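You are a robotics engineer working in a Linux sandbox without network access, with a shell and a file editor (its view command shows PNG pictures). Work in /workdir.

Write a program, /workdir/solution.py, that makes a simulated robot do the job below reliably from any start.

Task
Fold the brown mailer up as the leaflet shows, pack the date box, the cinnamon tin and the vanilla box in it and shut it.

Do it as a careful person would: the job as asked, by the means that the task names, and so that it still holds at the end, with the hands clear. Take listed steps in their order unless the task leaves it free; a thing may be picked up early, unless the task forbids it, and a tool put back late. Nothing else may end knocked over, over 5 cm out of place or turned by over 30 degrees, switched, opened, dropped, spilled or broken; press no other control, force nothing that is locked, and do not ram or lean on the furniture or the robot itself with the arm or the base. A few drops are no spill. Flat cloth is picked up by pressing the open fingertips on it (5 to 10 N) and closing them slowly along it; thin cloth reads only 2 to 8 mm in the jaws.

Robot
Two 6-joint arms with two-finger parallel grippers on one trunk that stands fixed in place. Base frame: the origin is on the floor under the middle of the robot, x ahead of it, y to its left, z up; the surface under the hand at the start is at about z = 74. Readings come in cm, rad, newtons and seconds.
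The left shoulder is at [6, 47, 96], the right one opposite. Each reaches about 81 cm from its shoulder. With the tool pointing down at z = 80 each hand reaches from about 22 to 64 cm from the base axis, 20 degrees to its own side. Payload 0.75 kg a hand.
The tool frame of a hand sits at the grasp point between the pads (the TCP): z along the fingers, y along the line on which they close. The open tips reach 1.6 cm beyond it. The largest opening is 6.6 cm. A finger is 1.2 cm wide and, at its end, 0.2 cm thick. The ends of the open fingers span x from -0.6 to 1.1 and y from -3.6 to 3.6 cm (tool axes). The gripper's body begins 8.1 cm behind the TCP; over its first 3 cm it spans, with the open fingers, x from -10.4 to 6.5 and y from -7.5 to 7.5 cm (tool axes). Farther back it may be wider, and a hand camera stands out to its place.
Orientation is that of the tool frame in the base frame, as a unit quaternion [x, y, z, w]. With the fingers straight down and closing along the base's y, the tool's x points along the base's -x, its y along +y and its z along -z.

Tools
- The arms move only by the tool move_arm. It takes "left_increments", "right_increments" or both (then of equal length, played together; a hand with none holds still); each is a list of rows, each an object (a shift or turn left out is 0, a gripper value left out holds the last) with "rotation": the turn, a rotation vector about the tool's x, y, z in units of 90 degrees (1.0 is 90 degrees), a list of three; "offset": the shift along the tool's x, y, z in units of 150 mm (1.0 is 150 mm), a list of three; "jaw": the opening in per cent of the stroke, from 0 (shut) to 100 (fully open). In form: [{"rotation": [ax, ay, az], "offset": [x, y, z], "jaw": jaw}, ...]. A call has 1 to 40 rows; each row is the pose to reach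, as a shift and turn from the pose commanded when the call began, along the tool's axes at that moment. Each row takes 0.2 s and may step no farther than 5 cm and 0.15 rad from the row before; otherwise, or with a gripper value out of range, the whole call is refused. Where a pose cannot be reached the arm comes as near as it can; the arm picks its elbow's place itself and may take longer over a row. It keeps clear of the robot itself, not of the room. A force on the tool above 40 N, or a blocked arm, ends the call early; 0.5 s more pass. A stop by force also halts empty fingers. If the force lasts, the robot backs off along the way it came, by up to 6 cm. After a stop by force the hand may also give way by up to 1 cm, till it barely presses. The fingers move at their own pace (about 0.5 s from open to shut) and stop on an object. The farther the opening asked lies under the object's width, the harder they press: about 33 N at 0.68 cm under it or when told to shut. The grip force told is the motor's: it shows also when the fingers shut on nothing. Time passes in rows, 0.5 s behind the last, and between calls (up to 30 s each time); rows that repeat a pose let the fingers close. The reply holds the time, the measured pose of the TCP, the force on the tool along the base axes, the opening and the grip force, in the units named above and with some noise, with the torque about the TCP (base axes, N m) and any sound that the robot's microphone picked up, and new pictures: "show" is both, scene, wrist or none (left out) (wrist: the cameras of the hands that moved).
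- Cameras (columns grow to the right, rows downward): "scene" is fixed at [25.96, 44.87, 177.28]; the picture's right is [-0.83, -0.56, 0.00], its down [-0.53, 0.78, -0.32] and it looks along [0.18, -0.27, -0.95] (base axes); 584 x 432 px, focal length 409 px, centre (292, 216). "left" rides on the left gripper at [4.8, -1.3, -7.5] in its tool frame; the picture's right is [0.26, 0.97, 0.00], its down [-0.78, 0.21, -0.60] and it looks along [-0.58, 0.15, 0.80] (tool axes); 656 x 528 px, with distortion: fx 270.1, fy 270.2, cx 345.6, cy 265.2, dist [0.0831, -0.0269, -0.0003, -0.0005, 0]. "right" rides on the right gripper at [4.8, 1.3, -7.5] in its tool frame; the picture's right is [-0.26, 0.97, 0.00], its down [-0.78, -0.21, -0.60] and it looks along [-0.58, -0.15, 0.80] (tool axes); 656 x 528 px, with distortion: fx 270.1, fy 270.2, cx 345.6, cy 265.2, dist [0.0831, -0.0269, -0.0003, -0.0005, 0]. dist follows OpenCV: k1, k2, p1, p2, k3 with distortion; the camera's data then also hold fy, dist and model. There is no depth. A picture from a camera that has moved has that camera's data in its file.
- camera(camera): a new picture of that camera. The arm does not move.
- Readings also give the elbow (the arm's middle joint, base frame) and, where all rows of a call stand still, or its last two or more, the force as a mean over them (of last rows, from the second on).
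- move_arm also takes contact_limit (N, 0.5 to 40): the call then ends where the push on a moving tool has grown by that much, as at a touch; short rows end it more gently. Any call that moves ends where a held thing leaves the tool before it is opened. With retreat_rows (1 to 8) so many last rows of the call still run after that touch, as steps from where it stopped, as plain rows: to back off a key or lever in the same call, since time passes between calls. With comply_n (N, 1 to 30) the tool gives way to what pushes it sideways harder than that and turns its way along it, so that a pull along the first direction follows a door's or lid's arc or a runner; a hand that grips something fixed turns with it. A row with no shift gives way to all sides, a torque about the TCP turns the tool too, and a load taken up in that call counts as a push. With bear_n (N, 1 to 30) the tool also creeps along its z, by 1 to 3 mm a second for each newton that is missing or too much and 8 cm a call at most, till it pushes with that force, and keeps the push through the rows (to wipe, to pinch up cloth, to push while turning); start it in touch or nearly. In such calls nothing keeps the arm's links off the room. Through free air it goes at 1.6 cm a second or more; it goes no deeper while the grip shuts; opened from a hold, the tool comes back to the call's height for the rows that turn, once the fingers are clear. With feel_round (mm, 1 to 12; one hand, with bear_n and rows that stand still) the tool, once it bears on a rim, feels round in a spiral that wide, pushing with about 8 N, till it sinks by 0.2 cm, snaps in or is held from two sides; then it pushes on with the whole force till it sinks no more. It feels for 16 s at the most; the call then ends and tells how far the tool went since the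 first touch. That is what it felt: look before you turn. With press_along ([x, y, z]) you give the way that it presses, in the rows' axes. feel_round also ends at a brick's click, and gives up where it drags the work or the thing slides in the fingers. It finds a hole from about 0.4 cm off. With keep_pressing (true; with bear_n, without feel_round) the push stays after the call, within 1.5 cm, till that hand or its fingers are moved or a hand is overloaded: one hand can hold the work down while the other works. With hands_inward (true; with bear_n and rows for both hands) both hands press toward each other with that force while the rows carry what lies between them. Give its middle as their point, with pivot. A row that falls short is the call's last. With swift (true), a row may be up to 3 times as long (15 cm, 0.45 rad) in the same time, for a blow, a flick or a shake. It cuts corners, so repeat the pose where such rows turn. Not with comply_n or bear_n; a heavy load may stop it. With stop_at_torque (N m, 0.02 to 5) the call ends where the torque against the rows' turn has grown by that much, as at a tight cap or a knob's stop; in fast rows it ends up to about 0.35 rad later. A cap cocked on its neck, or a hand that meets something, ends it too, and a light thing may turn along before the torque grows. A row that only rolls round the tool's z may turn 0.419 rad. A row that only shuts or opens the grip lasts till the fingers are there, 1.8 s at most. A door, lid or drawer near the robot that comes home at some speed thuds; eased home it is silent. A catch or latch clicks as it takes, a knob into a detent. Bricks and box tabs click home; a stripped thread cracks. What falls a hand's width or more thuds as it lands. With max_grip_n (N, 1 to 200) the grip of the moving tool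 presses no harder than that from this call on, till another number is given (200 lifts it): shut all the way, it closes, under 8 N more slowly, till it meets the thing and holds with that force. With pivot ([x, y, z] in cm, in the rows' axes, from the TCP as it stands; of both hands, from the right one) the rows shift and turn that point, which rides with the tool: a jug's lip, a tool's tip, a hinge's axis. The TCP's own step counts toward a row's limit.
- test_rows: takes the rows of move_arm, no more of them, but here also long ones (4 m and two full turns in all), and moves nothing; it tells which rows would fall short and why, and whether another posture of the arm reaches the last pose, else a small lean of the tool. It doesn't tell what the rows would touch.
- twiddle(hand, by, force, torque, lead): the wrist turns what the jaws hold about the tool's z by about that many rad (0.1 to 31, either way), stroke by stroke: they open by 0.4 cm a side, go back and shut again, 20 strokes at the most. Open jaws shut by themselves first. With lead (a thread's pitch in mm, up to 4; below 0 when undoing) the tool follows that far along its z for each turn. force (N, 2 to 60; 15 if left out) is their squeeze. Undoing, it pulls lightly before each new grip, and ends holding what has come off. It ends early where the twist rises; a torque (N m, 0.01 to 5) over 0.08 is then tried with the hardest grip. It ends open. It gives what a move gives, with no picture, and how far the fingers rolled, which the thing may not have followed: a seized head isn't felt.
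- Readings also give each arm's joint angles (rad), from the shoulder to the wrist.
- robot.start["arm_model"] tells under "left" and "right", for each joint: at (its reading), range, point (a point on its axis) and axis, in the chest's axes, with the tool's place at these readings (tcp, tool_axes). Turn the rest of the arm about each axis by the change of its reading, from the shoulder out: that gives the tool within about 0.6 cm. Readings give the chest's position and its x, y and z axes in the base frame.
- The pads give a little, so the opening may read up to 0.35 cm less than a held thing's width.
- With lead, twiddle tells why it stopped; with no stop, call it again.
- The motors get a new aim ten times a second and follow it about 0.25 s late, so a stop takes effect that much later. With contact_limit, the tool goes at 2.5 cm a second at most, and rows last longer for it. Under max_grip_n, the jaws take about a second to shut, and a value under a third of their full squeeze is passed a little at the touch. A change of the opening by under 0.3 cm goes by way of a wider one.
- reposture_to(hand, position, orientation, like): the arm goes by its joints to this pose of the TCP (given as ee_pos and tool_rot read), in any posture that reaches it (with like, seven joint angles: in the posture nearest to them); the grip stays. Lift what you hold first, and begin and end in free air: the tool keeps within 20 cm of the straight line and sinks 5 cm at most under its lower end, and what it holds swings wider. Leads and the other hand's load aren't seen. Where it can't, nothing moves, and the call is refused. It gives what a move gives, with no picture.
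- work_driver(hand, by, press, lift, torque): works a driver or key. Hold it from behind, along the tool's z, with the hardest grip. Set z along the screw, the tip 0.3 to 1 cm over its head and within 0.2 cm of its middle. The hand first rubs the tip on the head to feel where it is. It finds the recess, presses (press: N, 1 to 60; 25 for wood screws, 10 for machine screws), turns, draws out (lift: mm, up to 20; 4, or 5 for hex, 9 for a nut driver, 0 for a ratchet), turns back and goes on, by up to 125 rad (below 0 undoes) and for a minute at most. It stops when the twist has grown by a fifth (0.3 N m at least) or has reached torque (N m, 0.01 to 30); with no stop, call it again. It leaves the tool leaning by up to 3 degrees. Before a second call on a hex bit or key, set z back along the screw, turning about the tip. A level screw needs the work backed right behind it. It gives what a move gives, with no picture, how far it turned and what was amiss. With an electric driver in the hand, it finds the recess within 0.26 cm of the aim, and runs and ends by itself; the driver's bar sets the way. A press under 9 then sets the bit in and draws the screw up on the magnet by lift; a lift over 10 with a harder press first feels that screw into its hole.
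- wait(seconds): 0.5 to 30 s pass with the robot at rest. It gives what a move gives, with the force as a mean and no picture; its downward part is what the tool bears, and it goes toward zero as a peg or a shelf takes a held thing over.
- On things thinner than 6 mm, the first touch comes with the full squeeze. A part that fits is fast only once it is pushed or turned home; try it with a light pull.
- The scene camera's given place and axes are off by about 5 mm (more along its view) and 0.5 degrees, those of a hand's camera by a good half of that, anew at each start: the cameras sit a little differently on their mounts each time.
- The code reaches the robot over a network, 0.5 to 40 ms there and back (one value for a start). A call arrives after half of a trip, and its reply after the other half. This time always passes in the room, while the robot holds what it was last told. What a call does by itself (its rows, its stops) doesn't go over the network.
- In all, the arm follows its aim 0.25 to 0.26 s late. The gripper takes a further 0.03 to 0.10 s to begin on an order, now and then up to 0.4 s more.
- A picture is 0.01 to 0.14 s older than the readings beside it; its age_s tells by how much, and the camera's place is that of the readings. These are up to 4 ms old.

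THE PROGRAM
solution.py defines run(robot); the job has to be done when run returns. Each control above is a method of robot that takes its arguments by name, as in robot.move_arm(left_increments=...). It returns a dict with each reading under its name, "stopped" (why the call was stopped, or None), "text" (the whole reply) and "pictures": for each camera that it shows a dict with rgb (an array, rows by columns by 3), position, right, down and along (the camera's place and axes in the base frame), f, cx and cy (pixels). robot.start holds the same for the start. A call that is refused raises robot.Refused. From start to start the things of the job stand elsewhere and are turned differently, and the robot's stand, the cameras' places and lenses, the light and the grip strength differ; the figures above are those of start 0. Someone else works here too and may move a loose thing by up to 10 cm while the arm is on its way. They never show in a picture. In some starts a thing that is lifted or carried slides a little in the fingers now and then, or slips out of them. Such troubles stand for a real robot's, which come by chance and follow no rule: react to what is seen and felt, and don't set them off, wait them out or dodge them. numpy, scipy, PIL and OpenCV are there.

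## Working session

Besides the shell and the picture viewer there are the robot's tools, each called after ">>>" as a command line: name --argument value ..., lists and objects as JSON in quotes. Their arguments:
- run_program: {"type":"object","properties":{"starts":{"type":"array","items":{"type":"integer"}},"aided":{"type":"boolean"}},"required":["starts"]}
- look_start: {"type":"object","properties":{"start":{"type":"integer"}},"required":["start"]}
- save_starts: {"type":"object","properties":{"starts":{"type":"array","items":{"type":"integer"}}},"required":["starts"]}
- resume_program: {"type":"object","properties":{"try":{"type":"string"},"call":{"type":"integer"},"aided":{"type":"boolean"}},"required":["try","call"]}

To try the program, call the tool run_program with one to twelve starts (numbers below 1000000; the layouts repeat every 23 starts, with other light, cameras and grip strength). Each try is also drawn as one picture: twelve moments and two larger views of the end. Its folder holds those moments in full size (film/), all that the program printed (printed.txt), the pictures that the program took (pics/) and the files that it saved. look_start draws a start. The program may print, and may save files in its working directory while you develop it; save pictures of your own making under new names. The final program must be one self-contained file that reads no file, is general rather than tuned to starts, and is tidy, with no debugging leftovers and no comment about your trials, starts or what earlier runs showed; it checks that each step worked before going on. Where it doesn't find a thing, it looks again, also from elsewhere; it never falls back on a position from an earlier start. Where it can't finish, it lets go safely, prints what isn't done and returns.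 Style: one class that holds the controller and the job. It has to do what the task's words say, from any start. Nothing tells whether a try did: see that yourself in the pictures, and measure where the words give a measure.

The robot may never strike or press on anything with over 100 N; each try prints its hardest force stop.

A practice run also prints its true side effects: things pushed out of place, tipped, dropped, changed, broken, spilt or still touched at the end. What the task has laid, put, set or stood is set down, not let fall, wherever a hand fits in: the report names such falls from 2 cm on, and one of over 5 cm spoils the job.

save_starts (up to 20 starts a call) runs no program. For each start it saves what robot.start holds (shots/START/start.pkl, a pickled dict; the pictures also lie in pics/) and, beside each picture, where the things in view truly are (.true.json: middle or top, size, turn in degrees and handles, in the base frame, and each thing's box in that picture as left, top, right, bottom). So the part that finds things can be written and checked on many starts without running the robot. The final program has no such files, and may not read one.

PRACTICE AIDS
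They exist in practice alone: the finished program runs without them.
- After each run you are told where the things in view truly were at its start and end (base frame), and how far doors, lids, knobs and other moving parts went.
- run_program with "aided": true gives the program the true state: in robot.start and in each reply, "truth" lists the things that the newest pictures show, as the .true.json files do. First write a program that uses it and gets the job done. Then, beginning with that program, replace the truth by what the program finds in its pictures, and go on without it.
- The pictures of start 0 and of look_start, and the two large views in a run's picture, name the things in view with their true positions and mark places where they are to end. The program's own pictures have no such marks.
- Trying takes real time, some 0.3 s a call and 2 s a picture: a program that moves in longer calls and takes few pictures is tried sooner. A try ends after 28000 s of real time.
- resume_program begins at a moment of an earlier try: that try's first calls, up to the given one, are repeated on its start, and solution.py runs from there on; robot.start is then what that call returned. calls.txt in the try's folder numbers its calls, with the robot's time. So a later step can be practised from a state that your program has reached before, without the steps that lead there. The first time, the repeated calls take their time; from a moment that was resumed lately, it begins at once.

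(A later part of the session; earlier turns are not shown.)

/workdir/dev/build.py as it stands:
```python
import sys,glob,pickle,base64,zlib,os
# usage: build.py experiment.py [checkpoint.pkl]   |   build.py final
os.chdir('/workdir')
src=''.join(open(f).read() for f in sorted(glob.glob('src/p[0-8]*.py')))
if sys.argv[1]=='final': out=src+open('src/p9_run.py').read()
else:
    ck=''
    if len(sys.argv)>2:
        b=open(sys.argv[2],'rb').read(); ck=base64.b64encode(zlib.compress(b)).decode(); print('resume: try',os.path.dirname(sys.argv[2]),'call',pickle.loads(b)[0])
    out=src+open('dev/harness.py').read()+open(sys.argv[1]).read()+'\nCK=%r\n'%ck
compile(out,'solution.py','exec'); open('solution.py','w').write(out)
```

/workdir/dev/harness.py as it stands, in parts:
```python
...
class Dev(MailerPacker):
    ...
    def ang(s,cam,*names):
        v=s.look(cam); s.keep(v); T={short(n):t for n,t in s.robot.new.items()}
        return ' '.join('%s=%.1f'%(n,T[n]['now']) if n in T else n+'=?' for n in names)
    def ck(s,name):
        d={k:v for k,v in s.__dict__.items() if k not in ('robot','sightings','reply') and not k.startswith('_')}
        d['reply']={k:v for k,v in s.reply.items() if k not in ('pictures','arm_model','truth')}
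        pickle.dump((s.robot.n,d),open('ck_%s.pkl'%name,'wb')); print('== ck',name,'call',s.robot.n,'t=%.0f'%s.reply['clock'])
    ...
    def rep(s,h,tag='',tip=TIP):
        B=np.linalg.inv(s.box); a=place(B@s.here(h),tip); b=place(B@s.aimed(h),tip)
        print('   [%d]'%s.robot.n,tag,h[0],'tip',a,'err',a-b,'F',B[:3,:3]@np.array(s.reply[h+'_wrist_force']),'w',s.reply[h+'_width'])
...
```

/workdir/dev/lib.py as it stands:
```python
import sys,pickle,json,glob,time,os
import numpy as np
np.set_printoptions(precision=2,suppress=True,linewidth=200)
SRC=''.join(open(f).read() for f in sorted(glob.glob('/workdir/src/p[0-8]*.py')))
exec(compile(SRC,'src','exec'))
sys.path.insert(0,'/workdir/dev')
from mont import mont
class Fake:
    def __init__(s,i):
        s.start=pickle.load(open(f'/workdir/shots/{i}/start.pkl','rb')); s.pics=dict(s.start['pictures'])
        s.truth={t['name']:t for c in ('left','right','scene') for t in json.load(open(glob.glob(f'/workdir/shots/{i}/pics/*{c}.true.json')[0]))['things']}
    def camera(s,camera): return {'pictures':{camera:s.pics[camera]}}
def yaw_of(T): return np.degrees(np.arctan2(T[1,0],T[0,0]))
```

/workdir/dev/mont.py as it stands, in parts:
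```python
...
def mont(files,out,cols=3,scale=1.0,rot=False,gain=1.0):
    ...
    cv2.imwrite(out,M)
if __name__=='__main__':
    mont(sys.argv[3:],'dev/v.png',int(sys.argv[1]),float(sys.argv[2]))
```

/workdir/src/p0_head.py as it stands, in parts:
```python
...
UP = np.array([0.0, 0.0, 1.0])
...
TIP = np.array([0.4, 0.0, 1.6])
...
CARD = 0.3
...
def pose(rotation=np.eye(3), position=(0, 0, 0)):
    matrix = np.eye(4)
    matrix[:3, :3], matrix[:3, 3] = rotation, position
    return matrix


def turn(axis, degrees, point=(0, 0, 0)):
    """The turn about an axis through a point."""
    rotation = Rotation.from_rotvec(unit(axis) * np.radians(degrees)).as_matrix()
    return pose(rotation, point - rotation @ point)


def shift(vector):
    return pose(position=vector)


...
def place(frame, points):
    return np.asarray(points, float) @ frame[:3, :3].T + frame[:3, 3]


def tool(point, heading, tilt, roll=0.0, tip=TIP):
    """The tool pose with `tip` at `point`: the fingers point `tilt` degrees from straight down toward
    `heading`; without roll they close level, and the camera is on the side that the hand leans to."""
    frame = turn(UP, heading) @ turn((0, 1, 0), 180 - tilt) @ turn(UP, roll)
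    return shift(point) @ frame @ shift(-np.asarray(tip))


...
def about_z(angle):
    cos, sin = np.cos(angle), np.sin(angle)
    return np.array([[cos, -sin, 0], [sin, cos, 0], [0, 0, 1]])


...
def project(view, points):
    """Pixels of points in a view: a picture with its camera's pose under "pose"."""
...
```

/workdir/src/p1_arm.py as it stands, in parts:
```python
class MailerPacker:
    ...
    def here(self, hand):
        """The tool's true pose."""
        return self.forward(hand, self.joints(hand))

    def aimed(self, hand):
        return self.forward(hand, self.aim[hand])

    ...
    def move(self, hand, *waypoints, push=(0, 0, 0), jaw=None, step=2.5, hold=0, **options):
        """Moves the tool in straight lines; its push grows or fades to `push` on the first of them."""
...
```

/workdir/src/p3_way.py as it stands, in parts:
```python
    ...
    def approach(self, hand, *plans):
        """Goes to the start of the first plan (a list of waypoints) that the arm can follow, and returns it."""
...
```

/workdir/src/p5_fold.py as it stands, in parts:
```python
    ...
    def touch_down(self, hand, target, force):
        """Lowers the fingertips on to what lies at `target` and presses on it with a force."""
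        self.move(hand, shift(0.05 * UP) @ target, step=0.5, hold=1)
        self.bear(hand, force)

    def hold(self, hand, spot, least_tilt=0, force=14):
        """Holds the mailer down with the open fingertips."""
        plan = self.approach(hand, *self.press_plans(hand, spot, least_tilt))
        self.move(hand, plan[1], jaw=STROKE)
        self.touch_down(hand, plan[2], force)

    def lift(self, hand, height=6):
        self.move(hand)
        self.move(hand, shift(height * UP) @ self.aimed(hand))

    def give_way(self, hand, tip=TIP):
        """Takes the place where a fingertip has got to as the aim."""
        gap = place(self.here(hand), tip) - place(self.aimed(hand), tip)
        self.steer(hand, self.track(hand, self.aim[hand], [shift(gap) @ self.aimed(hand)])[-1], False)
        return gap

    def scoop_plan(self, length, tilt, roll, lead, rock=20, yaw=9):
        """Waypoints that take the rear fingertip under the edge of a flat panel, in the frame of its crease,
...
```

>>> resume_program --try "runs/016_start1" --call 60 --aided true

```text
start 1: the program ran to its end; ended at 126 s after 67 calls; force stops 0; side effects: kit box is still touched; kit box left side is still touched; kit box left inner is still touched; picture: runs/020_start1/film.png
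truly, at the start (base frame, cm): brown mailer middle [34.6, 19.7, 74.1], turned -80.0 degrees; date box middle [52.7, -15.7, 76.4], turned 149.0 degrees; brown mailer inside top [35.0, 19.8, 74.3], turned -80.0 degrees; cinnamon tin middle [48.8, -23.3, 76.4], turned 153.0 degrees; vanilla box middle [45.2, -30.1, 76.4], turned 156.0 degrees; brown mailer right inner wall middle [38.5, -1.8, 74.1], turned to 0.0 degrees (shut 90.0, open 0.0); brown mailer right wall top middle [37.8, 2.0, 74.1], turned to 0.0 degrees (shut 90.0, open 0.0); brown mailer right outer wall middle [37.1, 6.0, 74.1], turned to -0.0 degrees (shut 90.0, open 0.0); brown mailer front wall middle [25.0, 18.0, 74.1], turned to 0.0 degrees (shut 90.0, open 0.0); brown mailer right front ear middle [27.4, 5.4, 74.1], turned to -0.0 degrees (shut 90.0, open 0.0); goods board middle [49.0, -22.8, 74.8], turned 152.0 degrees; brown mailer back wall middle [44.2, 21.5, 74.1], turned to -0.0 degrees (shut 90.0, open 0.0); brown mailer right back ear middle [46.4, 8.9, 74.1], turned to 0.0 degrees (shut 90.0, open 0.0); brown mailer left front ear middle [22.8, 30.5, 74.1], turned to -0.0 degrees (shut 90.0, open 0.0); brown mailer left outer wall middle [32.1, 33.5, 74.1], turned to 0.0 degrees (shut 90.0, open 0.0); brown mailer left back ear middle [41.8, 34.0, 74.1], turned to 0.0 degrees (shut 90.0, open 0.0)
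truly, at the end (base frame, cm): brown mailer middle [34.8, 19.8, 74.1], turned -80.0 degrees; date box middle [52.7, -15.7, 76.4], turned 149.0 degrees; brown mailer inside top [35.2, 19.9, 74.3], turned -80.0 degrees; cinnamon tin middle [48.8, -23.3, 76.4], turned 153.0 degrees; vanilla box middle [45.2, -30.1, 76.4], turned 156.0 degrees; brown mailer left wall top middle [31.6, 37.6, 74.1], turned to 0.4 degrees (shut 90.0, open 0.0); brown mailer left inner wall middle [31.0, 41.4, 74.2], turned to -0.2 degrees (shut 90.0, open 0.0); brown mailer left outer wall middle [32.3, 33.6, 74.1], turned to -0.0 degrees (shut 90.0, open 0.0); brown mailer right outer wall middle [37.2, 6.1, 74.2], turned to 0.0 degrees (shut 90.0, open 0.0); brown mailer right back ear middle [46.5, 8.9, 74.2], turned to 0.0 degrees (shut 90.0, open 0.0); brown mailer right wall top middle [37.9, 2.1, 74.2], turned to -0.0 degrees (shut 90.0, open 0.0); brown mailer back wall middle [44.4, 21.5, 74.1], turned to 0.0 degrees (shut 90.0, open 0.0); brown mailer left back ear middle [42.1, 34.1, 74.2], turned to 0.0 degrees (shut 90.0, open 0.0); brown mailer right front ear middle [27.5, 5.6, 74.2], turned to 0.0 degrees (shut 90.0, open 0.0); brown mailer left front ear middle [23.0, 30.7, 74.2], turned to -0.0 degrees (shut 90.0, open 0.0); brown mailer front wall middle [25.1, 18.1, 74.1], turned to 0.0 degrees (shut 90.0, open 0.0)
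truly, parts that move: brown mailer right inner wall turns from 90 (shut) to 0 (open) degrees: 0 at the start, 0 to 0 on the way, -0 at the end; brown mailer right wall top turns from 90 (shut) to 0 (open) degrees: 0 at the start, 0 to 0 on the way, -0 at the end; brown mailer right outer wall turns from 90 (shut) to 0 (open) degrees: -0 at the start, -0 to -0 on the way, 0 at the end; brown mailer front wall turns from 90 (shut) to 0 (open) degrees: 0 at the start, 0 to 0 on the way, 0 at the end; brown mailer right front ear turns from 90 (shut) to 0 (open) degrees: -0 at the start, -0 to -0 on the way, 0 at the end; brown mailer back wall turns from 90 (shut) to 0 (open) degrees: -0 at the start, -0 to -0 on the way, 0 at the end; brown mailer right back ear turns from 90 (shut) to 0 (open) degrees: 0 at the start, 0 to 0 on the way, 0 at the end; brown mailer left front ear turns from 90 (shut) to 0 (open) degrees: -0 at the start, -0 to -0 on the way, -0 at the end
--- -10 9 25 6
(-6.36 -0.04 0.12|-0.6 -0.4 3.2) (-5.71 -0.31 0.15|-1.9 1.0 -1.2) (-5.70 -0.29 0.13|-6.2 0.6 1.9) | Lbackear=-0.0
(-5.68 -0.41 0.51|-4.8 2.6 -1.9) Lbackear=3.7 72
(-5.69 -0.36 0.65|-5.1 3.3 -0.9) Lbackear=5.1 74
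(-5.63 -0.24 0.72|-5.7 2.7 -3.0) Lbackear=4.5 76
(-5.67 -0.33 0.81|-4.4 2.7 -1.4) Lbackear=3.8 78
(-5.73 -0.33 0.79|-4.9 3.0 -2.4) Lbackear=3.1 80
(-4.86 -0.54 1.33|-0.4 -2.5 0.9) Lbackear=0.5 82
(-4.47 -0.61 1.47|-0.9 -2.4 0.5) Lbackear=0.5 84
   [86]   [([34.7, 19.8, 74.1], -80.0, 0)]
--- -10 9 35 6
(-6.37 0.02 0.09|0.0 -3.6 4.7) (-5.74 -0.11 0.19|-3.0 -1.6 -0.1) (-5.72 -0.09 0.16|-4.8 -1.7 0.4) | Lbackear=0.8
(-5.67 -0.17 0.68|-3.1 1.1 -2.5) Lbackear=5.3 98
(-4.81 -0.61 0.82|0.3 2.2 -1.6) Lbackear=0.8 100
(-4.79 -0.45 1.11|0.7 0.9 0.8) Lbackear=0.6 102
(-4.84 -0.45 0.95|0.7 1.4 -1.5) Lbackear=-0.0 104
(-4.78 -0.38 1.00|0.8 1.8 -1.6) Lbackear=-0.0 106
(-4.53 -0.48 1.21|0.4 -0.3 -1.6) Lbackear=-0.0 108
(-4.60 -0.43 1.56|-0.5 -1.9 0.7) Lbackear=-0.0 110
   [112]   [([34.8, 19.8, 74.1], -80.0, 0)]
   [123] (5, 0, 0) l tip [-19.79   0.27   0.3 ] err [-0.03 -0.17 -0.05] F [-1.72 -3.64 10.2 ] w 6.6
   [124] (-5, 0, 0) l tip [-19.81   0.25   0.28] err [-0.04 -0.19 -0.07] F [-1.55  7.32 15.5 ] w 6.6
   [125] (0, 5, 0) l tip [-19.79   0.27   0.3 ] err [-0.03 -0.17 -0.05] F [ 3.75 -0.11  9.6 ] w 6.61
   [126] (0, -5, 0) l tip [-19.82   0.29   0.3 ] err [-0.05 -0.16 -0.05] F [-4.96  1.76 11.3 ] w 6.61
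   [127] (0, 0, 0) l tip [-19.8    0.28   0.3 ] err [-0.04 -0.16 -0.05] F [-0.48  1.21 14.8 ] w 6.61
```

```bash
cd /workdir; cat dev/mont.py; cat > dev/show.py <<'E'
# show.py RUN calls... [crop l t r b] [scale]
import sys,pickle,numpy as np,cv2
def show(run,calls,crop=None,k=1,cols=3,out='/workdir/dev/v.png',gain=1.0):
    ims=[]
    for c in calls:
        d=pickle.load(open(f'{run}/v{c:03d}.pkl','rb')); im=d['view']['rgb']
        if crop: im=im[crop[1]:crop[3],crop[0]:crop[2]]
        im=cv2.resize(np.clip(im*gain,0,255).astype(np.uint8),None,fx=k,fy=k,interpolation=cv2.INTER_CUBIC).copy()
        cv2.putText(im,str(c),(4,16),0,0.55,(255,255,0),2); ims.append(im)
    H=max(i.shape[0] for i in ims); W=max(i.shape[1] for i in ims)
    ims=[np.pad(i,((0,H-i.shape[0]),(0,W-i.shape[1]),(0,0))) for i in ims]
    while len(ims)%cols and len(ims)>cols: ims.append(ims[0]*0)
    cv2.imwrite(out,np.vstack([np.hstack(ims[i:i+cols]) for i in range(0,len(ims),cols)])[...,::-1])
if __name__=='__main__':
    a=sys.argv
    show(a[1],[int(x) for x in a[2].split(',')],eval(a[3]) if len(a)>3 else None,float(a[4]) if len(a)>4 else 1,int(a[5]) if len(a)>5 else 3)
E
ls runs/020_start1 | head -40; python3 dev/show.py runs/020_start1 70,74,76,78,80,82 "(380,200,560,360)" 2.4
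```

```text
import sys, cv2, numpy as np
def mont(files,out,cols=3,scale=1.0,rot=False,gain=1.0):
    ims=[]
    for f in files:
        im=cv2.imread(f) if isinstance(f,str) else f
        if rot: im=im[::-1,::-1].copy()
        if gain!=1: im=(255*(im/255.)**(1/gain)).astype(np.uint8)
        im=cv2.resize(im,None,fx=scale,fy=scale,interpolation=cv2.INTER_AREA if scale<1 else cv2.INTER_CUBIC)
        if isinstance(f,str): cv2.putText(im,f.split('/')[-1][:-4],(5,18),0,0.55,(0,255,255),1)
        ims.append(im)
    H=max(i.shape[0] for i in ims);W=max(i.shape[1] for i in ims)
    rows=(len(ims)+cols-1)//cols
    M=np.zeros((rows*H,cols*W,3),np.uint8)
    for k,i in enumerate(ims): M[k//cols*H:k//cols*H+i.shape[0],k%cols*W:k%cols*W+i.shape[1]]=i
    cv2.imwrite(out,M)
if __name__=='__main__':
    mont(sys.argv[3:],'dev/v.png',int(sys.argv[1]),float(sys.argv[2]))
calls.txt
film
film.png
log.pkl
pics
printed.txt
solution.py
v070.pkl
v072.pkl
v074.pkl
v076.pkl
v078.pkl
v080.pkl
v082.pkl
v084.pkl
v086.pkl
v096.pkl
v098.pkl
v100.pkl
v102.pkl
v104.pkl
v106.pkl
v108.pkl
v110.pkl
v112.pkl
```

View /workdir/dev/v.png

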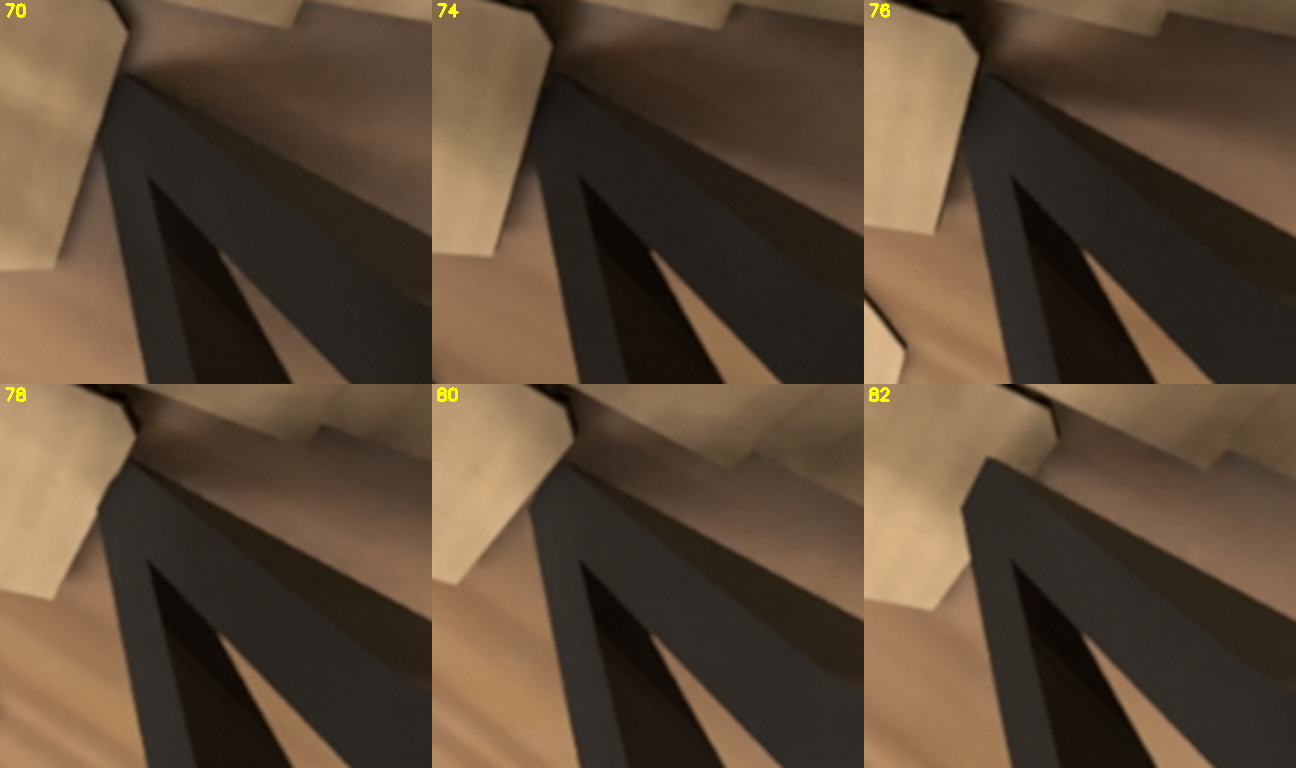

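```bash
cd /workdir; cat > dev/e2.py <<'E'
def experiment(m):
    h='left'
    def st(C):
        B=np.linalg.inv(C); a=place(B@m.here(h),tip); F=B[:3,:3]@m.reply[h+'_wrist_force']; return '(%.2f %.2f %.2f|%.1f %.1f %.1f)'%(*a,*F)
    m.lift('right'); m.hold('right',(6,9,CARD),force=28); m.rep('right'); m.ck('held2')
    for u,v,L,tilt,N,rock,yaw,nm in ((-10,9,5.75,20,5,0,0,'Lbackear'),(-10,9,5.75,20,18,0,0,'Lbackear')):
        C=m.box@shift((u,v,0)); print('---',u,v,tilt,N); e=C[:3,0]
        opts=[m.scoop_plan(L,tilt,-90,lead,rock,yaw) for lead in (1,-1)]
        plans=[[C@p for p in o[1]] for o in opts]
        P=m.approach(h,*plans); k=[p is P for p in plans].index(True); tip=opts[k][0]
        m.move(h,P[1]); m.touch_down(h,P[2],4); base=m.push[h].copy(); o=[st(C)]
        for _ in range(5):
            gap=m.give_way(h,tip)
            if _ and gap@e<0.08: break
            m.move(h,push=base+6*e+2*UP,hold=1); o.append(st(C))
        m.move(h,push=base+N*e+2*UP,hold=1); o.append(st(C)); m.give_way(h,tip)
        print(*o,m.ang(h,nm)); T=m.aimed(h); p0=place(T,tip)
        for a in (3,6,9,12,15,18,21,24,28,32,38):
            R=C@turn((0,1,0),a); p=place(R@np.linalg.inv(C),p0)
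            m.move(h,shift(p-p0)@T,step=0.3,push=N*R[:3,0]); s=m.ang(h,nm); print(a,st(C),s,'%.2f'%(L*np.sin(np.radians(float(s.split('=')[1])))))
            if a>6 and float(s.split('=')[1])<a/3: break
        m.move(h,shift(-4*e)@m.aimed(h)); print(m.ang(h,nm))
E
python3 dev/build.py dev/e2.py runs/016_start1/ck_held.pkl
```

```text
resume: try runs/016_start1 call 60
```

>>> resume_program --try "runs/016_start1" --call 60 --aided true

```text
start 1: the program ran to its end; ended at 74 s after 2 calls; force stops 0; side effects: none; picture: runs/021_start1/film.png
truly, at the start (base frame, cm): brown mailer middle [34.6, 19.7, 74.1], turned -80.0 degrees; date box middle [52.7, -15.7, 76.4], turned 149.0 degrees; brown mailer inside top [35.0, 19.8, 74.3], turned -80.0 degrees; cinnamon tin middle [48.8, -23.3, 76.4], turned 153.0 degrees; vanilla box middle [45.2, -30.1, 76.4], turned 156.0 degrees; brown mailer right inner wall middle [38.5, -1.8, 74.1], turned to 0.0 degrees (shut 90.0, open 0.0); brown mailer right wall top middle [37.8, 2.0, 74.1], turned to 0.0 degrees (shut 90.0, open 0.0); brown mailer right outer wall middle [37.1, 6.0, 74.1], turned to -0.0 degrees (shut 90.0, open 0.0); brown mailer front wall middle [25.0, 18.0, 74.1], turned to 0.0 degrees (shut 90.0, open 0.0); brown mailer right front ear middle [27.4, 5.4, 74.1], turned to -0.0 degrees (shut 90.0, open 0.0); goods board middle [49.0, -22.8, 74.8], turned 152.0 degrees; brown mailer back wall middle [44.2, 21.5, 74.1], turned to -0.0 degrees (shut 90.0, open 0.0); brown mailer right back ear middle [46.4, 8.9, 74.1], turned to 0.0 degrees (shut 90.0, open 0.0); brown mailer left front ear middle [22.8, 30.5, 74.1], turned to -0.0 degrees (shut 90.0, open 0.0); brown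 mailer left outer wall middle [32.1, 33.5, 74.1], turned to 0.0 degrees (shut 90.0, open 0.0); brown mailer left back ear middle [41.8, 34.0, 74.1], turned to 0.0 degrees (shut 90.0, open 0.0)
truly, at the end (base frame, cm): brown mailer middle [34.7, 19.9, 74.2], turned -80.0 degrees; date box middle [52.7, -15.7, 76.4], turned 149.0 degrees; brown mailer inside top [35.1, 20.0, 74.3], turned -80.0 degrees; cinnamon tin middle [48.8, -23.3, 76.4], turned 153.0 degrees; vanilla box middle [45.2, -30.1, 76.4], turned 156.0 degrees; brown mailer right outer wall middle [37.3, 6.1, 74.2], turned to 0.0 degrees (shut 90.0, open 0.0); brown mailer right back ear middle [46.5, 9.1, 74.2], turned to 0.0 degrees (shut 90.0, open 0.0); brown mailer right front ear middle [27.5, 5.6, 74.2], turned to 0.0 degrees (shut 90.0, open 0.0); brown mailer back wall middle [44.4, 21.7, 74.1], turned to -0.0 degrees (shut 90.0, open 0.0); brown mailer front wall middle [25.1, 18.1, 74.2], turned to 0.1 degrees (shut 90.0, open 0.0); brown mailer right inner wall middle [38.7, -1.6, 74.2], turned to -0.0 degrees (shut 90.0, open 0.0); brown mailer right lid wing middle [56.0, 11.7, 74.2], turned to 0.0 degrees (shut 90.0, open 0.0); brown mailer lid middle [53.9, 23.4, 74.2], turned to 0.0 degrees (shut 90.0, open 0.0); brown mailer left outer wall middle [32.2, 33.7, 74.2], turned to -0.0 degrees (shut 90.0, open 0.0); brown mailer left back ear middle [41.9, 34.2, 74.2], turned to 0.0 degrees (shut 90.0, open 0.0); brown mailer left front ear middle [22.9, 30.7, 74.2], turned to -0.0 degrees (shut 90.0, open 0.0)
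truly, parts that move: brown mailer right inner wall turns from 90 (shut) to 0 (open) degrees: 0 at the start, 0 to 0 on the way, -0 at the end; brown mailer right wall top turns from 90 (shut) to 0 (open) degrees: 0 at the start, 0 to 0 on the way, 0 at the end; brown mailer right outer wall turns from 90 (shut) to 0 (open) degrees: -0 at the start, -0 to -0 on the way, 0 at the end; brown mailer front wall turns from 90 (shut) to 0 (open) degrees: 0 at the start, 0 to 0.1 on the way, 0.1 at the end; brown mailer right front ear turns from 90 (shut) to 0 (open) degrees: -0 at the start, -0 to -0 on the way, 0 at the end; brown mailer back wall turns from 90 (shut) to 0 (open) degrees: -0 at the start, -0 to -0 on the way, -0 at the end; brown mailer right back ear turns from 90 (shut) to 0 (open) degrees: 0 at the start, 0 to 0 on the way, 0 at the end; brown mailer left front ear turns from 90 (shut) to 0 (open) degrees: -0 at the start, -0 to -0 on the way, -0 at the end
    m.lift('right'); m.hold('right',(6,9,CARD),force=28); m.rep('right'); m.ck('held2')
                     ~~~~~~^^^^^^^^^^^^^^^^^^^^^^^^^^^^^
  File "solution.py", line 593, in hold
    plan = self.approach(hand, *self.press_plans(hand, spot, least_tilt))
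  File "solution.py", line 523, in approach
    raise RuntimeError(f"the {hand} hand cannot get to its work")
RuntimeError: the right hand cannot get to its work
```

```bash
cd /workdir; sed -i "s/m.hold('right',(6,9,CARD),force=28)/m.hold('right',(6,-8.5,CARD),force=28)/; s/((-10,9,5.75,20,5,0,0,'Lbackear'),(-10,9,5.75,20,18,0,0,'Lbackear'))/((-10,-8.5,5.75,15,5,0,0,'Lfrontear'),(-10,-8.5,5.75,15,18,0,0,'Lfrontear'))/" dev/e2.py; python3 dev/build.py dev/e2.py runs/016_start1/ck_held.pkl
```

```text
resume: try runs/016_start1 call 60
```

>>> resume_program --try "runs/016_start1" --call 60 --aided true

```text
start 1: the program ran to its end; ended at 126 s after 75 calls; force stops 0; side effects: kit box front is still touched; picture: runs/022_start1/film.png
truly, at the start (base frame, cm): brown mailer middle [34.6, 19.7, 74.1], turned -80.0 degrees; date box middle [52.7, -15.7, 76.4], turned 149.0 degrees; brown mailer inside top [35.0, 19.8, 74.3], turned -80.0 degrees; cinnamon tin middle [48.8, -23.3, 76.4], turned 153.0 degrees; vanilla box middle [45.2, -30.1, 76.4], turned 156.0 degrees; brown mailer right inner wall middle [38.5, -1.8, 74.1], turned to 0.0 degrees (shut 90.0, open 0.0); brown mailer right wall top middle [37.8, 2.0, 74.1], turned to 0.0 degrees (shut 90.0, open 0.0); brown mailer right outer wall middle [37.1, 6.0, 74.1], turned to -0.0 degrees (shut 90.0, open 0.0); brown mailer front wall middle [25.0, 18.0, 74.1], turned to 0.0 degrees (shut 90.0, open 0.0); brown mailer right front ear middle [27.4, 5.4, 74.1], turned to -0.0 degrees (shut 90.0, open 0.0); goods board middle [49.0, -22.8, 74.8], turned 152.0 degrees; brown mailer back wall middle [44.2, 21.5, 74.1], turned to -0.0 degrees (shut 90.0, open 0.0); brown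 mailer right back ear middle [46.4, 8.9, 74.1], turned to 0.0 degrees (shut 90.0, open 0.0); brown mailer left front ear middle [22.8, 30.5, 74.1], turned to -0.0 degrees (shut 90.0, open 0.0); brown mailer left outer wall middle [32.1, 33.5, 74.1], turned to 0.0 degrees (shut 90.0, open 0.0); brown mailer left back ear middle [41.8, 34.0, 74.1], turned to 0.0 degrees (shut 90.0, open 0.0)
truly, at the end (base frame, cm): brown mailer middle [34.9, 19.7, 74.2], turned -80.0 degrees; date box middle [52.7, -15.7, 76.4], turned 149.0 degrees; brown mailer inside top [35.3, 19.7, 74.3], turned -80.0 degrees; cinnamon tin middle [48.8, -23.3, 76.4], turned 153.0 degrees; vanilla box middle [45.2, -30.1, 76.4], turned 156.0 degrees; brown mailer front wall middle [25.3, 18.0, 74.1], turned to 0.0 degrees (shut 90.0, open 0.0); brown mailer left front ear middle [23.2, 30.4, 75.0], turned to 18.6 degrees (shut 90.0, open 0.0); brown mailer right front ear middle [27.6, 5.4, 74.1], turned to 0.0 degrees (shut 90.0, open 0.0); brown mailer left outer wall middle [32.5, 33.5, 74.2], turned to 0.1 degrees (shut 90.0, open 0.0); brown mailer left wall top middle [31.8, 37.4, 74.2], turned to -0.0 degrees (shut 90.0, open 0.0); brown mailer right outer wall middle [37.3, 5.9, 74.2], turned to 0.1 degrees (shut 90.0, open 0.0); brown mailer left inner wall middle [31.1, 41.3, 74.2], turned to -0.0 degrees (shut 90.0, open 0.0); brown mailer right wall top middle [38.0, 2.0, 74.2], turned to -0.0 degrees (shut 90.0, open 0.0); brown mailer right inner wall middle [38.7, -1.9, 74.2], turned to -0.0 degrees (shut 90.0, open 0.0); brown mailer back wall middle [44.6, 21.4, 74.2], turned to -0.1 degrees (shut 90.0, open 0.0); brown mailer left back ear middle [42.2, 33.9, 74.2], turned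 to 0.0 degrees (shut 90.0, open 0.0)
truly, parts that move: brown mailer right inner wall turns from 90 (shut) to 0 (open) degrees: 0 at the start, 0 to 0 on the way, -0 at the end; brown mailer right wall top turns from 90 (shut) to 0 (open) degrees: 0 at the start, 0 to 0 on the way, -0 at the end; brown mailer right outer wall turns from 90 (shut) to 0 (open) degrees: -0 at the start, -0 to 0.1 on the way, 0.1 at the end; brown mailer front wall turns from 90 (shut) to 0 (open) degrees: 0 at the start, 0 to 0 on the way, 0 at the end; brown mailer right front ear turns from 90 (shut) to 0 (open) degrees: -0 at the start, -0 to -0 on the way, 0 at the end; brown mailer back wall turns from 90 (shut) to 0 (open) degrees: -0 at the start, -0.1 to -0 on the way, -0.1 at the end; brown mailer right back ear turns from 90 (shut) to 0 (open) degrees: 0 at the start, 0 to 0 on the way, 0 at the end; brown mailer left front ear turns from 90 (shut) to 0 (open) degrees: -0 at the start, -0 to 46.6 on the way, 18.6 at the end
   [68]  r tip [ 5.39 -8.76  0.36] err [-0.19 -0.51 -0.12] F [-1.84  1.57 28.  ] w 6.62
== ck held2 call 68 t=80
--- -10 -8.5 15 5
(-6.30 -0.08 0.09|0.6 0.2 3.4) (-6.08 -0.35 0.09|-0.7 0.3 1.6) (-5.88 -0.37 0.11|-4.8 0.7 1.9) (-5.93 -0.53 0.09|-4.2 -0.0 -0.9) (-5.90 -0.53 0.09|-5.0 0.5 0.4) Lfrontear=-0.0
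3 (-5.84 -0.61 0.40|-6.6 0.3 -0.3) Lfrontear=2.8 0.28
6 (-5.83 -0.61 0.80|-2.1 0.4 -1.4) Lfrontear=6.8 0.68
9 (-5.84 -0.69 0.98|-6.0 0.0 -1.3) Lfrontear=8.8 0.88
12 (-5.74 -0.62 1.31|-8.2 -0.3 0.3) Lfrontear=11.9 1.19
15 (-5.72 -0.66 1.63|-5.5 -1.2 -1.2) Lfrontear=15.5 1.54
18 (-5.14 -0.30 2.10|-0.5 -1.0 -1.8) Lfrontear=0.5 0.05
Lfrontear=0.5
--- -10 -8.5 15 18
(-6.49 -0.19 0.08|1.5 0.1 1.5) (-6.51 -0.20 0.10|-9.1 1.1 11.6) (-5.86 -0.42 0.24|-3.6 0.1 -0.9) Lfrontear=0.6
3 (-5.68 -0.36 0.86|-18.5 -0.5 1.0) Lfrontear=7.0 0.70
6 (-5.58 -0.25 1.26|-17.4 -0.4 0.7) Lfrontear=10.8 1.08
9 (-5.52 -0.30 1.55|-18.2 -2.1 1.0) Lfrontear=14.0 1.39
12 (-5.40 -0.29 1.86|-20.4 -0.8 3.3) Lfrontear=17.2 1.70
15 (-5.24 -0.19 2.20|-17.5 -2.0 3.0) Lfrontear=20.5 2.01
18 (-5.14 -0.24 2.47|-17.6 -1.9 4.7) Lfrontear=23.6 2.30
21 (-5.03 -0.28 2.75|-17.1 -2.1 5.3) Lfrontear=27.0 2.61
24 (-4.91 -0.24 3.05|-15.6 -2.0 5.4) Lfrontear=30.1 2.88
28 (-4.66 -0.22 3.42|-16.2 -2.6 6.6) Lfrontear=34.5 3.26
32 (-4.33 -0.24 3.82|-15.9 -3.5 9.8) Lfrontear=39.9 3.69
38 (-3.84 -0.20 4.34|-12.3 -3.2 7.8) Lfrontear=46.6 4.18
Lfrontear=18.6
```

```bash
cd /workdir
cat > dev/e3.py <<'E'
def experiment(m):
    h='left'; nm='Lfrontear'
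    def st(C):
        B=np.linalg.inv(C); a=place(B@m.here(h),tip); F=B[:3,:3]@m.reply[h+'_wrist_force']; return '(%.2f %.2f %.2f|%.1f %.1f %.1f)'%(*a,*F)
    L=5.75; C=m.box@shift((-10,-8.5,0)); e=C[:3,0]; N=16
    tip,P=m.scoop_plan(L,15,-90,1,0,0); P=m.approach(h,[C@p for p in P])
    m.move(h,P[1]); m.touch_down(h,P[2],4); base=m.push[h].copy(); o=[st(C)]
    for _ in range(3):
        gap=m.give_way(h,tip); m.move(h,push=base+6*e+2*UP,hold=1); o.append(st(C))
    m.move(h,push=base+N*e+2*UP,hold=1); o.append(st(C)); m.give_way(h,tip); T=m.aimed(h); p0=place(T,tip); print(*o)
    for a in (10,20,30,40,50):
        R=C@turn((0,1,0),a); p=place(R@np.linalg.inv(C),p0); m.move(h,shift(p-p0)@T,step=0.4,push=N*R[:3,0])
    print(m.ang(h,nm)); m.move(h,shift(-4*e)@m.aimed(h),jaw=0); print(m.ang(h,nm))
    tip=TIP; C=C@shift((0,-1,0))
    at=lambda a,r=4.2: C@tool(place(turn((0,1,0),a),(-r,0,-0.1)),0,35,-90)
    m.move(h,shift(-3*e)@at(10),at(10))
    for a,w in ((60,0),(90,0),(90,15),(120,0),(150,0),(150,15)):
        m.move(h,*[at(x) for x in np.arange(20,a+1,10)],step=1,hold=1+w*5); s=m.ang('left',nm),st(C@turn((0,1,0),a))
        m.move(h,*[at(x) for x in np.arange(a-10,9,-10)],step=1); s2=m.ang('left',nm); m.robot.wait(seconds=10); print(a,w,*s,'->',s2,m.ang('left',nm))
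E
python3 dev/build.py dev/e3.py runs/022_start1/ck_held2.pkl
```

```text
resume: try runs/022_start1 call 68
```

>>> resume_program --try "runs/022_start1" --call 68 --aided true

```text
start 1: the program ran to its end; ended at 196 s after 65 calls; force stops 1, the hardest at 40 N; side effects: kit box front is still touched; picture: runs/023_start1/film.png
truly, at the start (base frame, cm): brown mailer middle [34.6, 19.7, 74.1], turned -80.0 degrees; date box middle [52.7, -15.7, 76.4], turned 149.0 degrees; brown mailer inside top [35.0, 19.8, 74.3], turned -80.0 degrees; cinnamon tin middle [48.8, -23.3, 76.4], turned 153.0 degrees; vanilla box middle [45.2, -30.1, 76.4], turned 156.0 degrees; brown mailer right inner wall middle [38.5, -1.8, 74.1], turned to 0.0 degrees (shut 90.0, open 0.0); brown mailer right wall top middle [37.8, 2.0, 74.1], turned to 0.0 degrees (shut 90.0, open 0.0); brown mailer right outer wall middle [37.1, 6.0, 74.1], turned to -0.0 degrees (shut 90.0, open 0.0); brown mailer front wall middle [25.0, 18.0, 74.1], turned to 0.0 degrees (shut 90.0, open 0.0); brown mailer right front ear middle [27.4, 5.4, 74.1], turned to -0.0 degrees (shut 90.0, open 0.0); goods board middle [49.0, -22.8, 74.8], turned 152.0 degrees; brown mailer back wall middle [44.2, 21.5, 74.1], turned to -0.0 degrees (shut 90.0, open 0.0); brown mailer right back ear middle [46.4, 8.9, 74.1], turned to 0.0 degrees (shut 90.0, open 0.0); brown mailer left front ear middle [22.8, 30.5, 74.1], turned to -0.0 degrees (shut 90.0, open 0.0); brown mailer left outer wall middle [32.1, 33.5, 74.1], turned to 0.0 degrees (shut 90.0, open 0.0); brown mailer left back ear middle [41.8, 34.0, 74.1], turned to 0.0 degrees (shut 90.0, open 0.0)
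truly, at the end (base frame, cm): brown mailer middle [37.3, 14.8, 74.2], turned -69.0 degrees; date box middle [54.0, -17.2, 76.4], turned 145.0 degrees; brown mailer inside top [37.7, 14.9, 74.3], turned -69.0 degrees; cinnamon tin middle [49.5, -24.4, 76.4], turned 147.0 degrees; vanilla box middle [45.3, -30.8, 76.4], turned 150.0 degrees; brown mailer front wall middle [28.2, 11.3, 74.2], turned to -0.0 degrees (shut 90.0, open 0.0); brown mailer left inner wall middle [29.5, 35.2, 74.2], turned to -0.0 degrees (shut 90.0, open 0.0); brown mailer left wall top middle [30.9, 31.6, 74.2], turned to -0.0 degrees (shut 90.0, open 0.0); brown mailer left front ear middle [23.8, 22.9, 75.6], turned to 31.1 degrees (shut 90.0, open 0.0); brown mailer left outer wall middle [32.3, 27.9, 74.2], turned to 0.0 degrees (shut 90.0, open 0.0); brown mailer right front ear middle [32.8, -0.6, 74.2], turned to 0.1 degrees (shut 90.0, open 0.0); brown mailer right outer wall middle [42.3, 1.7, 74.2], turned to -0.0 degrees (shut 90.0, open 0.0); brown mailer left back ear middle [41.8, 30.1, 74.2], turned to 0.0 degrees (shut 90.0, open 0.0); brown mailer back wall middle [46.5, 18.3, 74.2], turned to 0.0 degrees (shut 90.0, open 0.0); brown mailer right wall top middle [43.7, -2.0, 74.1], turned to -0.0 degrees (shut 90.0, open 0.0); brown mailer right back ear middle [50.9, 6.3, 74.2], turned to 0.0 degrees (shut 90.0, open 0.0)
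truly, parts that move: brown mailer right inner wall turns from 90 (shut) to 0 (open) degrees: 0 at the start, 0 to 0 on the way, -0 at the end; brown mailer right wall top turns from 90 (shut) to 0 (open) degrees: 0 at the start, 0 to 0 on the way, -0 at the end; brown mailer right outer wall turns from 90 (shut) to 0 (open) degrees: -0 at the start, -0 to 0.1 on the way, -0 at the end; brown mailer front wall turns from 90 (shut) to 0 (open) degrees: 0 at the start, 0 to 0.1 on the way, -0 at the end; brown mailer right front ear turns from 90 (shut) to 0 (open) degrees: -0 at the start, -0 to 0.1 on the way, 0.1 at the end; brown mailer back wall turns from 90 (shut) to 0 (open) degrees: -0 at the start, -0.1 to -0 on the way, 0 at the end; brown mailer right back ear turns from 90 (shut) to 0 (open) degrees: 0 at the start, 0 to 0 on the way, 0 at the end; brown mailer left front ear turns from 90 (shut) to 0 (open) degrees: -0 at the start, -0 to 50.3 on the way, 31.1 at the end
50.3
Lfrontear=30.8
   [97] left hand out of reach, approached as far as the arm can: row 4 (row 4: the arm would meet the robot's body; short by 1.6 cm and 0.087 rad)
   [98] left hand out of reach, approached as far as the arm can: row 1 (row 1: the arm would meet the robot's body; short by 1.0 cm and 0.035 rad)
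   [100] STOPPED stopped in row 6 (right hand): the force on the tool passed its limit at 40 N (the readings are from after the stop); the commanded pose is now the measured one
60 0 Lfrontear=30.8 (-4.80 0.01 -4.68|-0.5 -0.2 -0.0) -> Lfrontear=34.8 Lfrontear=34.9
   [104] left hand out of reach, approached as far as the arm can: row 2 (row 2: the arm would meet the robot's body; short by 0.6 cm and 0.017 rad)
   [106] left hand out of reach, approached as far as the arm can: row 10 (row 10: the arm would meet the robot's body; short by 0.8 cm and 0.0 rad)
90 0 Lfrontear=31.2 (-2.18 0.21 -4.03|-2.0 -1.7 -0.1) -> Lfrontear=31.1 Lfrontear=31.1
   [110] left hand out of reach, approached as far as the arm can: row 1 (row 1: the arm would meet the robot's body; short by 0.5 cm and 0.0 rad)
   [112] left hand out of reach, approached as far as the arm can: row 10 (row 10: the arm would meet the robot's body; short by 0.9 cm and 0.0 rad)
90 15 Lfrontear=31.1 (-2.18 0.32 -3.56|-1.2 0.1 1.1) -> Lfrontear=31.1 Lfrontear=31.1
   [116] left hand out of reach, approached as far as the arm can: row 1 (row 1: the arm would meet the robot's body; short by 0.9 cm and 0.0 rad)
   [118] left hand out of reach, approached as far as the arm can: row 15 (row 15: the arm would meet the robot's body; short by 0.7 cm and 0.0 rad)
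120 0 Lfrontear=31.1 (-0.07 0.04 -4.21|-1.0 -0.3 -0.5) -> Lfrontear=31.1 Lfrontear=31.1
   [122] left hand out of reach, approached as far as the arm can: row 1 (row 1: the arm would meet the robot's body; short by 0.9 cm and 0.0 rad)
   [124] left hand out of reach, approached as far as the arm can: row 19 (row 19: the arm would meet the robot's body; short by 1.0 cm and 0.0 rad)
150 0 Lfrontear=31.1 (2.14 -0.03 -3.73|-0.9 -0.7 0.0) -> Lfrontear=31.1 Lfrontear=31.1
   [128] left hand out of reach, approached as far as the arm can: row 1 (row 1: the arm would meet the robot's body; short by 0.4 cm and 0.0 rad)
   [130] left hand out of reach, approached as far as the arm can: row 19 (row 19: the arm would meet the robot's body; short by 0.9 cm and 0.0 rad)
150 15 Lfrontear=31.1 (1.99 -0.06 -3.66|-1.2 -0.4 -0.4) -> Lfrontear=31.1 Lfrontear=31.1
```

```bash
cd /workdir; cat > dev/lay.py <<'E'
exec(open('/workdir/dev/lib.py').read())
for i in range(23):
    f=Fake(i); t=f.truth; b=t['goods board']; mm=t['brown mailer']
    s=b['size']; c=np.array(b['centre']); R=about_z(np.radians(b['yaw']))
    cs=np.array([c+R@np.array([a*s[0]/2,d*s[1]/2,0]) for a in(-1,1) for d in(-1,1)])
    k=cs[np.argsort(-cs[:,1])][:2]
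    print(i,'blank',mm['centre'][:2],mm['yaw'],'board',b['centre'][:2],b['yaw'],'near corners',np.round(k[:,:2]).tolist(),'xmin %.0f'%cs[:,0].min(),'goods',[np.round(t[n]['centre'][:2]).tolist() for n in('date box','cinnamon tin','vanilla box') if n in t], [n for n in t if 'mailer' not in n and n not in('date box','cinnamon tin','vanilla box','goods board')])
E
python3 dev/lay.py
```

```text
0 blank [35.3, 30.4] -91.0 board [39.1, -12.2] -162.0 near corners [[44.0, 3.0], [26.0, -3.0]] xmin 26 goods [[37.0, -5.0], [39.0, -13.0], [42.0, -20.0]] []
1 blank [34.6, 19.7] -80.0 board [49.0, -22.8] 152.0 near corners [[46.0, -7.0], [63.0, -16.0]] xmin 35 goods [[53.0, -16.0], [49.0, -23.0], [45.0, -30.0]] []
2 blank [39.7, 22.7] -66.0 board [49.9, -25.4] -82.0 near corners [[61.0, -14.0], [36.0, -18.0]] xmin 36 goods [[42.0, -26.0], [50.0, -25.0], [58.0, -24.0]] []
3 blank [27.9, 23.3] -86.0 board [44.2, -25.7] 0.0 near corners [[35.0, -13.0], [54.0, -13.0]] xmin 35 goods [[44.0, -34.0], [44.0, -25.0], [44.0, -18.0]] []Traceback (most recent call last):
  File "/workdir/dev/lay.py", line 3, in <module>
    f=Fake(i); t=f.truth; b=t['goods board']; mm=t['brown mailer']
                            ~^^^^^^^^^^^^^^^
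KeyError: 'goods board'
```

```bash
cd /workdir; cat > dev/lay.py <<'E'
exec(open('/workdir/dev/lib.py').read())
for i in range(4,23):
    f=Fake(i); t=f.truth; b=t.get('goods board'); mm=t.get('brown mailer') or t.get('brown mailer inside')
    o=[i,'blank',mm and (mm['centre'][:2],mm['yaw'])]
    if b:
        s=b['size']; c=np.array(b['centre']); R=about_z(np.radians(b['yaw']))
        cs=np.array([c+R@np.array([a*s[0]/2,d*s[1]/2,0]) for a in(-1,1) for d in(-1,1)])
        k=cs[np.argsort(-cs[:,1])][:2]; o+=['corners',np.round(k[:,:2]).astype(int).tolist(),'xmin %.0f'%cs[:,0].min()]
    print(*o,'goods',[np.round(t[n]['centre'][:2]).astype(int).tolist() for n in('date box','cinnamon tin','vanilla box') if n in t])
ims=[]
for i in range(23):
    v=Fake(i).pics['scene']; v=dict(v,pose=pose(np.c_[v['right'],v['down'],v['along']],v['position']))
    X,Y=np.meshgrid(np.arange(90,0,-0.5),np.arange(80,-60,-0.5),indexing='ij')
    p=project(v,np.stack([X,Y,X*0+74],-1)).astype(np.float32)
    im=cv2.remap(v['rgb'],p[...,0],p[...,1],1)[...,::-1].copy(); cv2.putText(im,str(i),(4,18),0,0.6,(0,255,255),2)
    cv2.line(im,(160,0),(160,180),(255,255,0),1); cv2.line(im,(0,100),(280,100),(255,255,0),1); ims.append(im)
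mont(ims,'/workdir/dev/v.png',5)
E
python3 dev/lay.py
```

```text
4 blank ([30.7, 14.4], -74.0) goods [[40, -32], [48, -28], [54, -24]]
5 blank ([36.3, 28.6], -66.0) goods [[60, -12], [51, -12], [43, -11]]
6 blank ([40.2, 24.0], -69.0) corners [[51, -6], [26, -8]] xmin 26 goods [[47, -16], [38, -16], [31, -17]]
7 blank ([27.4, 32.5], -93.0) corners [[35, 1], [53, -3]] xmin 29 goods [[43, -5], [41, -14], [39, -21]]
8 blank ([32.4, 17.5], -90.0) corners [[44, -15], [65, -29]] xmin 33 goods [[42, -25], [50, -30], [56, -34]]
9 blank ([38.4, 31.9], -92.0) corners [[26, -1], [45, -1]] xmin 26 goods [[35, -21], [35, -13], [35, -5]]
10 blank ([44.5, 27.1], -57.0) corners [[36, -5], [57, -19]] xmin 26 goods [[48, -24], [41, -20], [34, -16]]
11 blank ([32.0, 24.9], -60.0) corners [[37, -4], [59, -15]] xmin 28 goods [[36, -14], [44, -18], [51, -22]]
12 blank ([34.3, 24.9], -87.0) corners [[32, -4], [55, -13]] xmin 25 goods [[48, -20], [40, -17], [32, -14]]
13 blank ([38.0, 10.7], -59.0) corners [[29, -25], [53, -31]] xmin 24 goods [[46, -39], [38, -37], [30, -35]]
14 blank ([34.1, 19.9], -79.0) corners [[36, -11], [55, -13]] xmin 33 goods [[45, -16], [44, -25], [43, -33]]
15 blank ([44.4, 27.6], -32.0) corners [[44, -5], [25, -5]] xmin 25 goods [[35, -25], [35, -17], [35, -9]]
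16 blank ([34.4, 32.0], -114.0) goods [[35, -20], [40, -13], [46, -8]]
17 blank ([38.0, 22.5], -66.0) corners [[49, -9], [31, -14]] xmin 31 goods [[47, -31], [44, -23], [42, -16]]
18 blank ([34.2, 29.3], -57.0) corners [[57, -8], [38, -8]] xmin 38 goods [[47, -12], [47, -21], [48, -29]]
19 blank ([37.5, 28.7], -90.0) corners [[36, -2], [55, -3]] xmin 33 goods [[45, -7], [44, -16], [43, -23]]
20 blank ([41.3, 29.7], -54.0) corners [[45, -5], [26, -6]] xmin 26 goods [[36, -10], [36, -18], [36, -26]]
21 blank ([49.8, 30.7], 6.0) corners [[36, -1], [53, -10]] xmin 25 goods [[42, -9], [38, -17], [35, -24]]
22 blank ([33.1, 22.1], -86.0) corners [[55, -7], [67, -22]] xmin 35 goods [[45, -28], [51, -22], [57, -17]]
```

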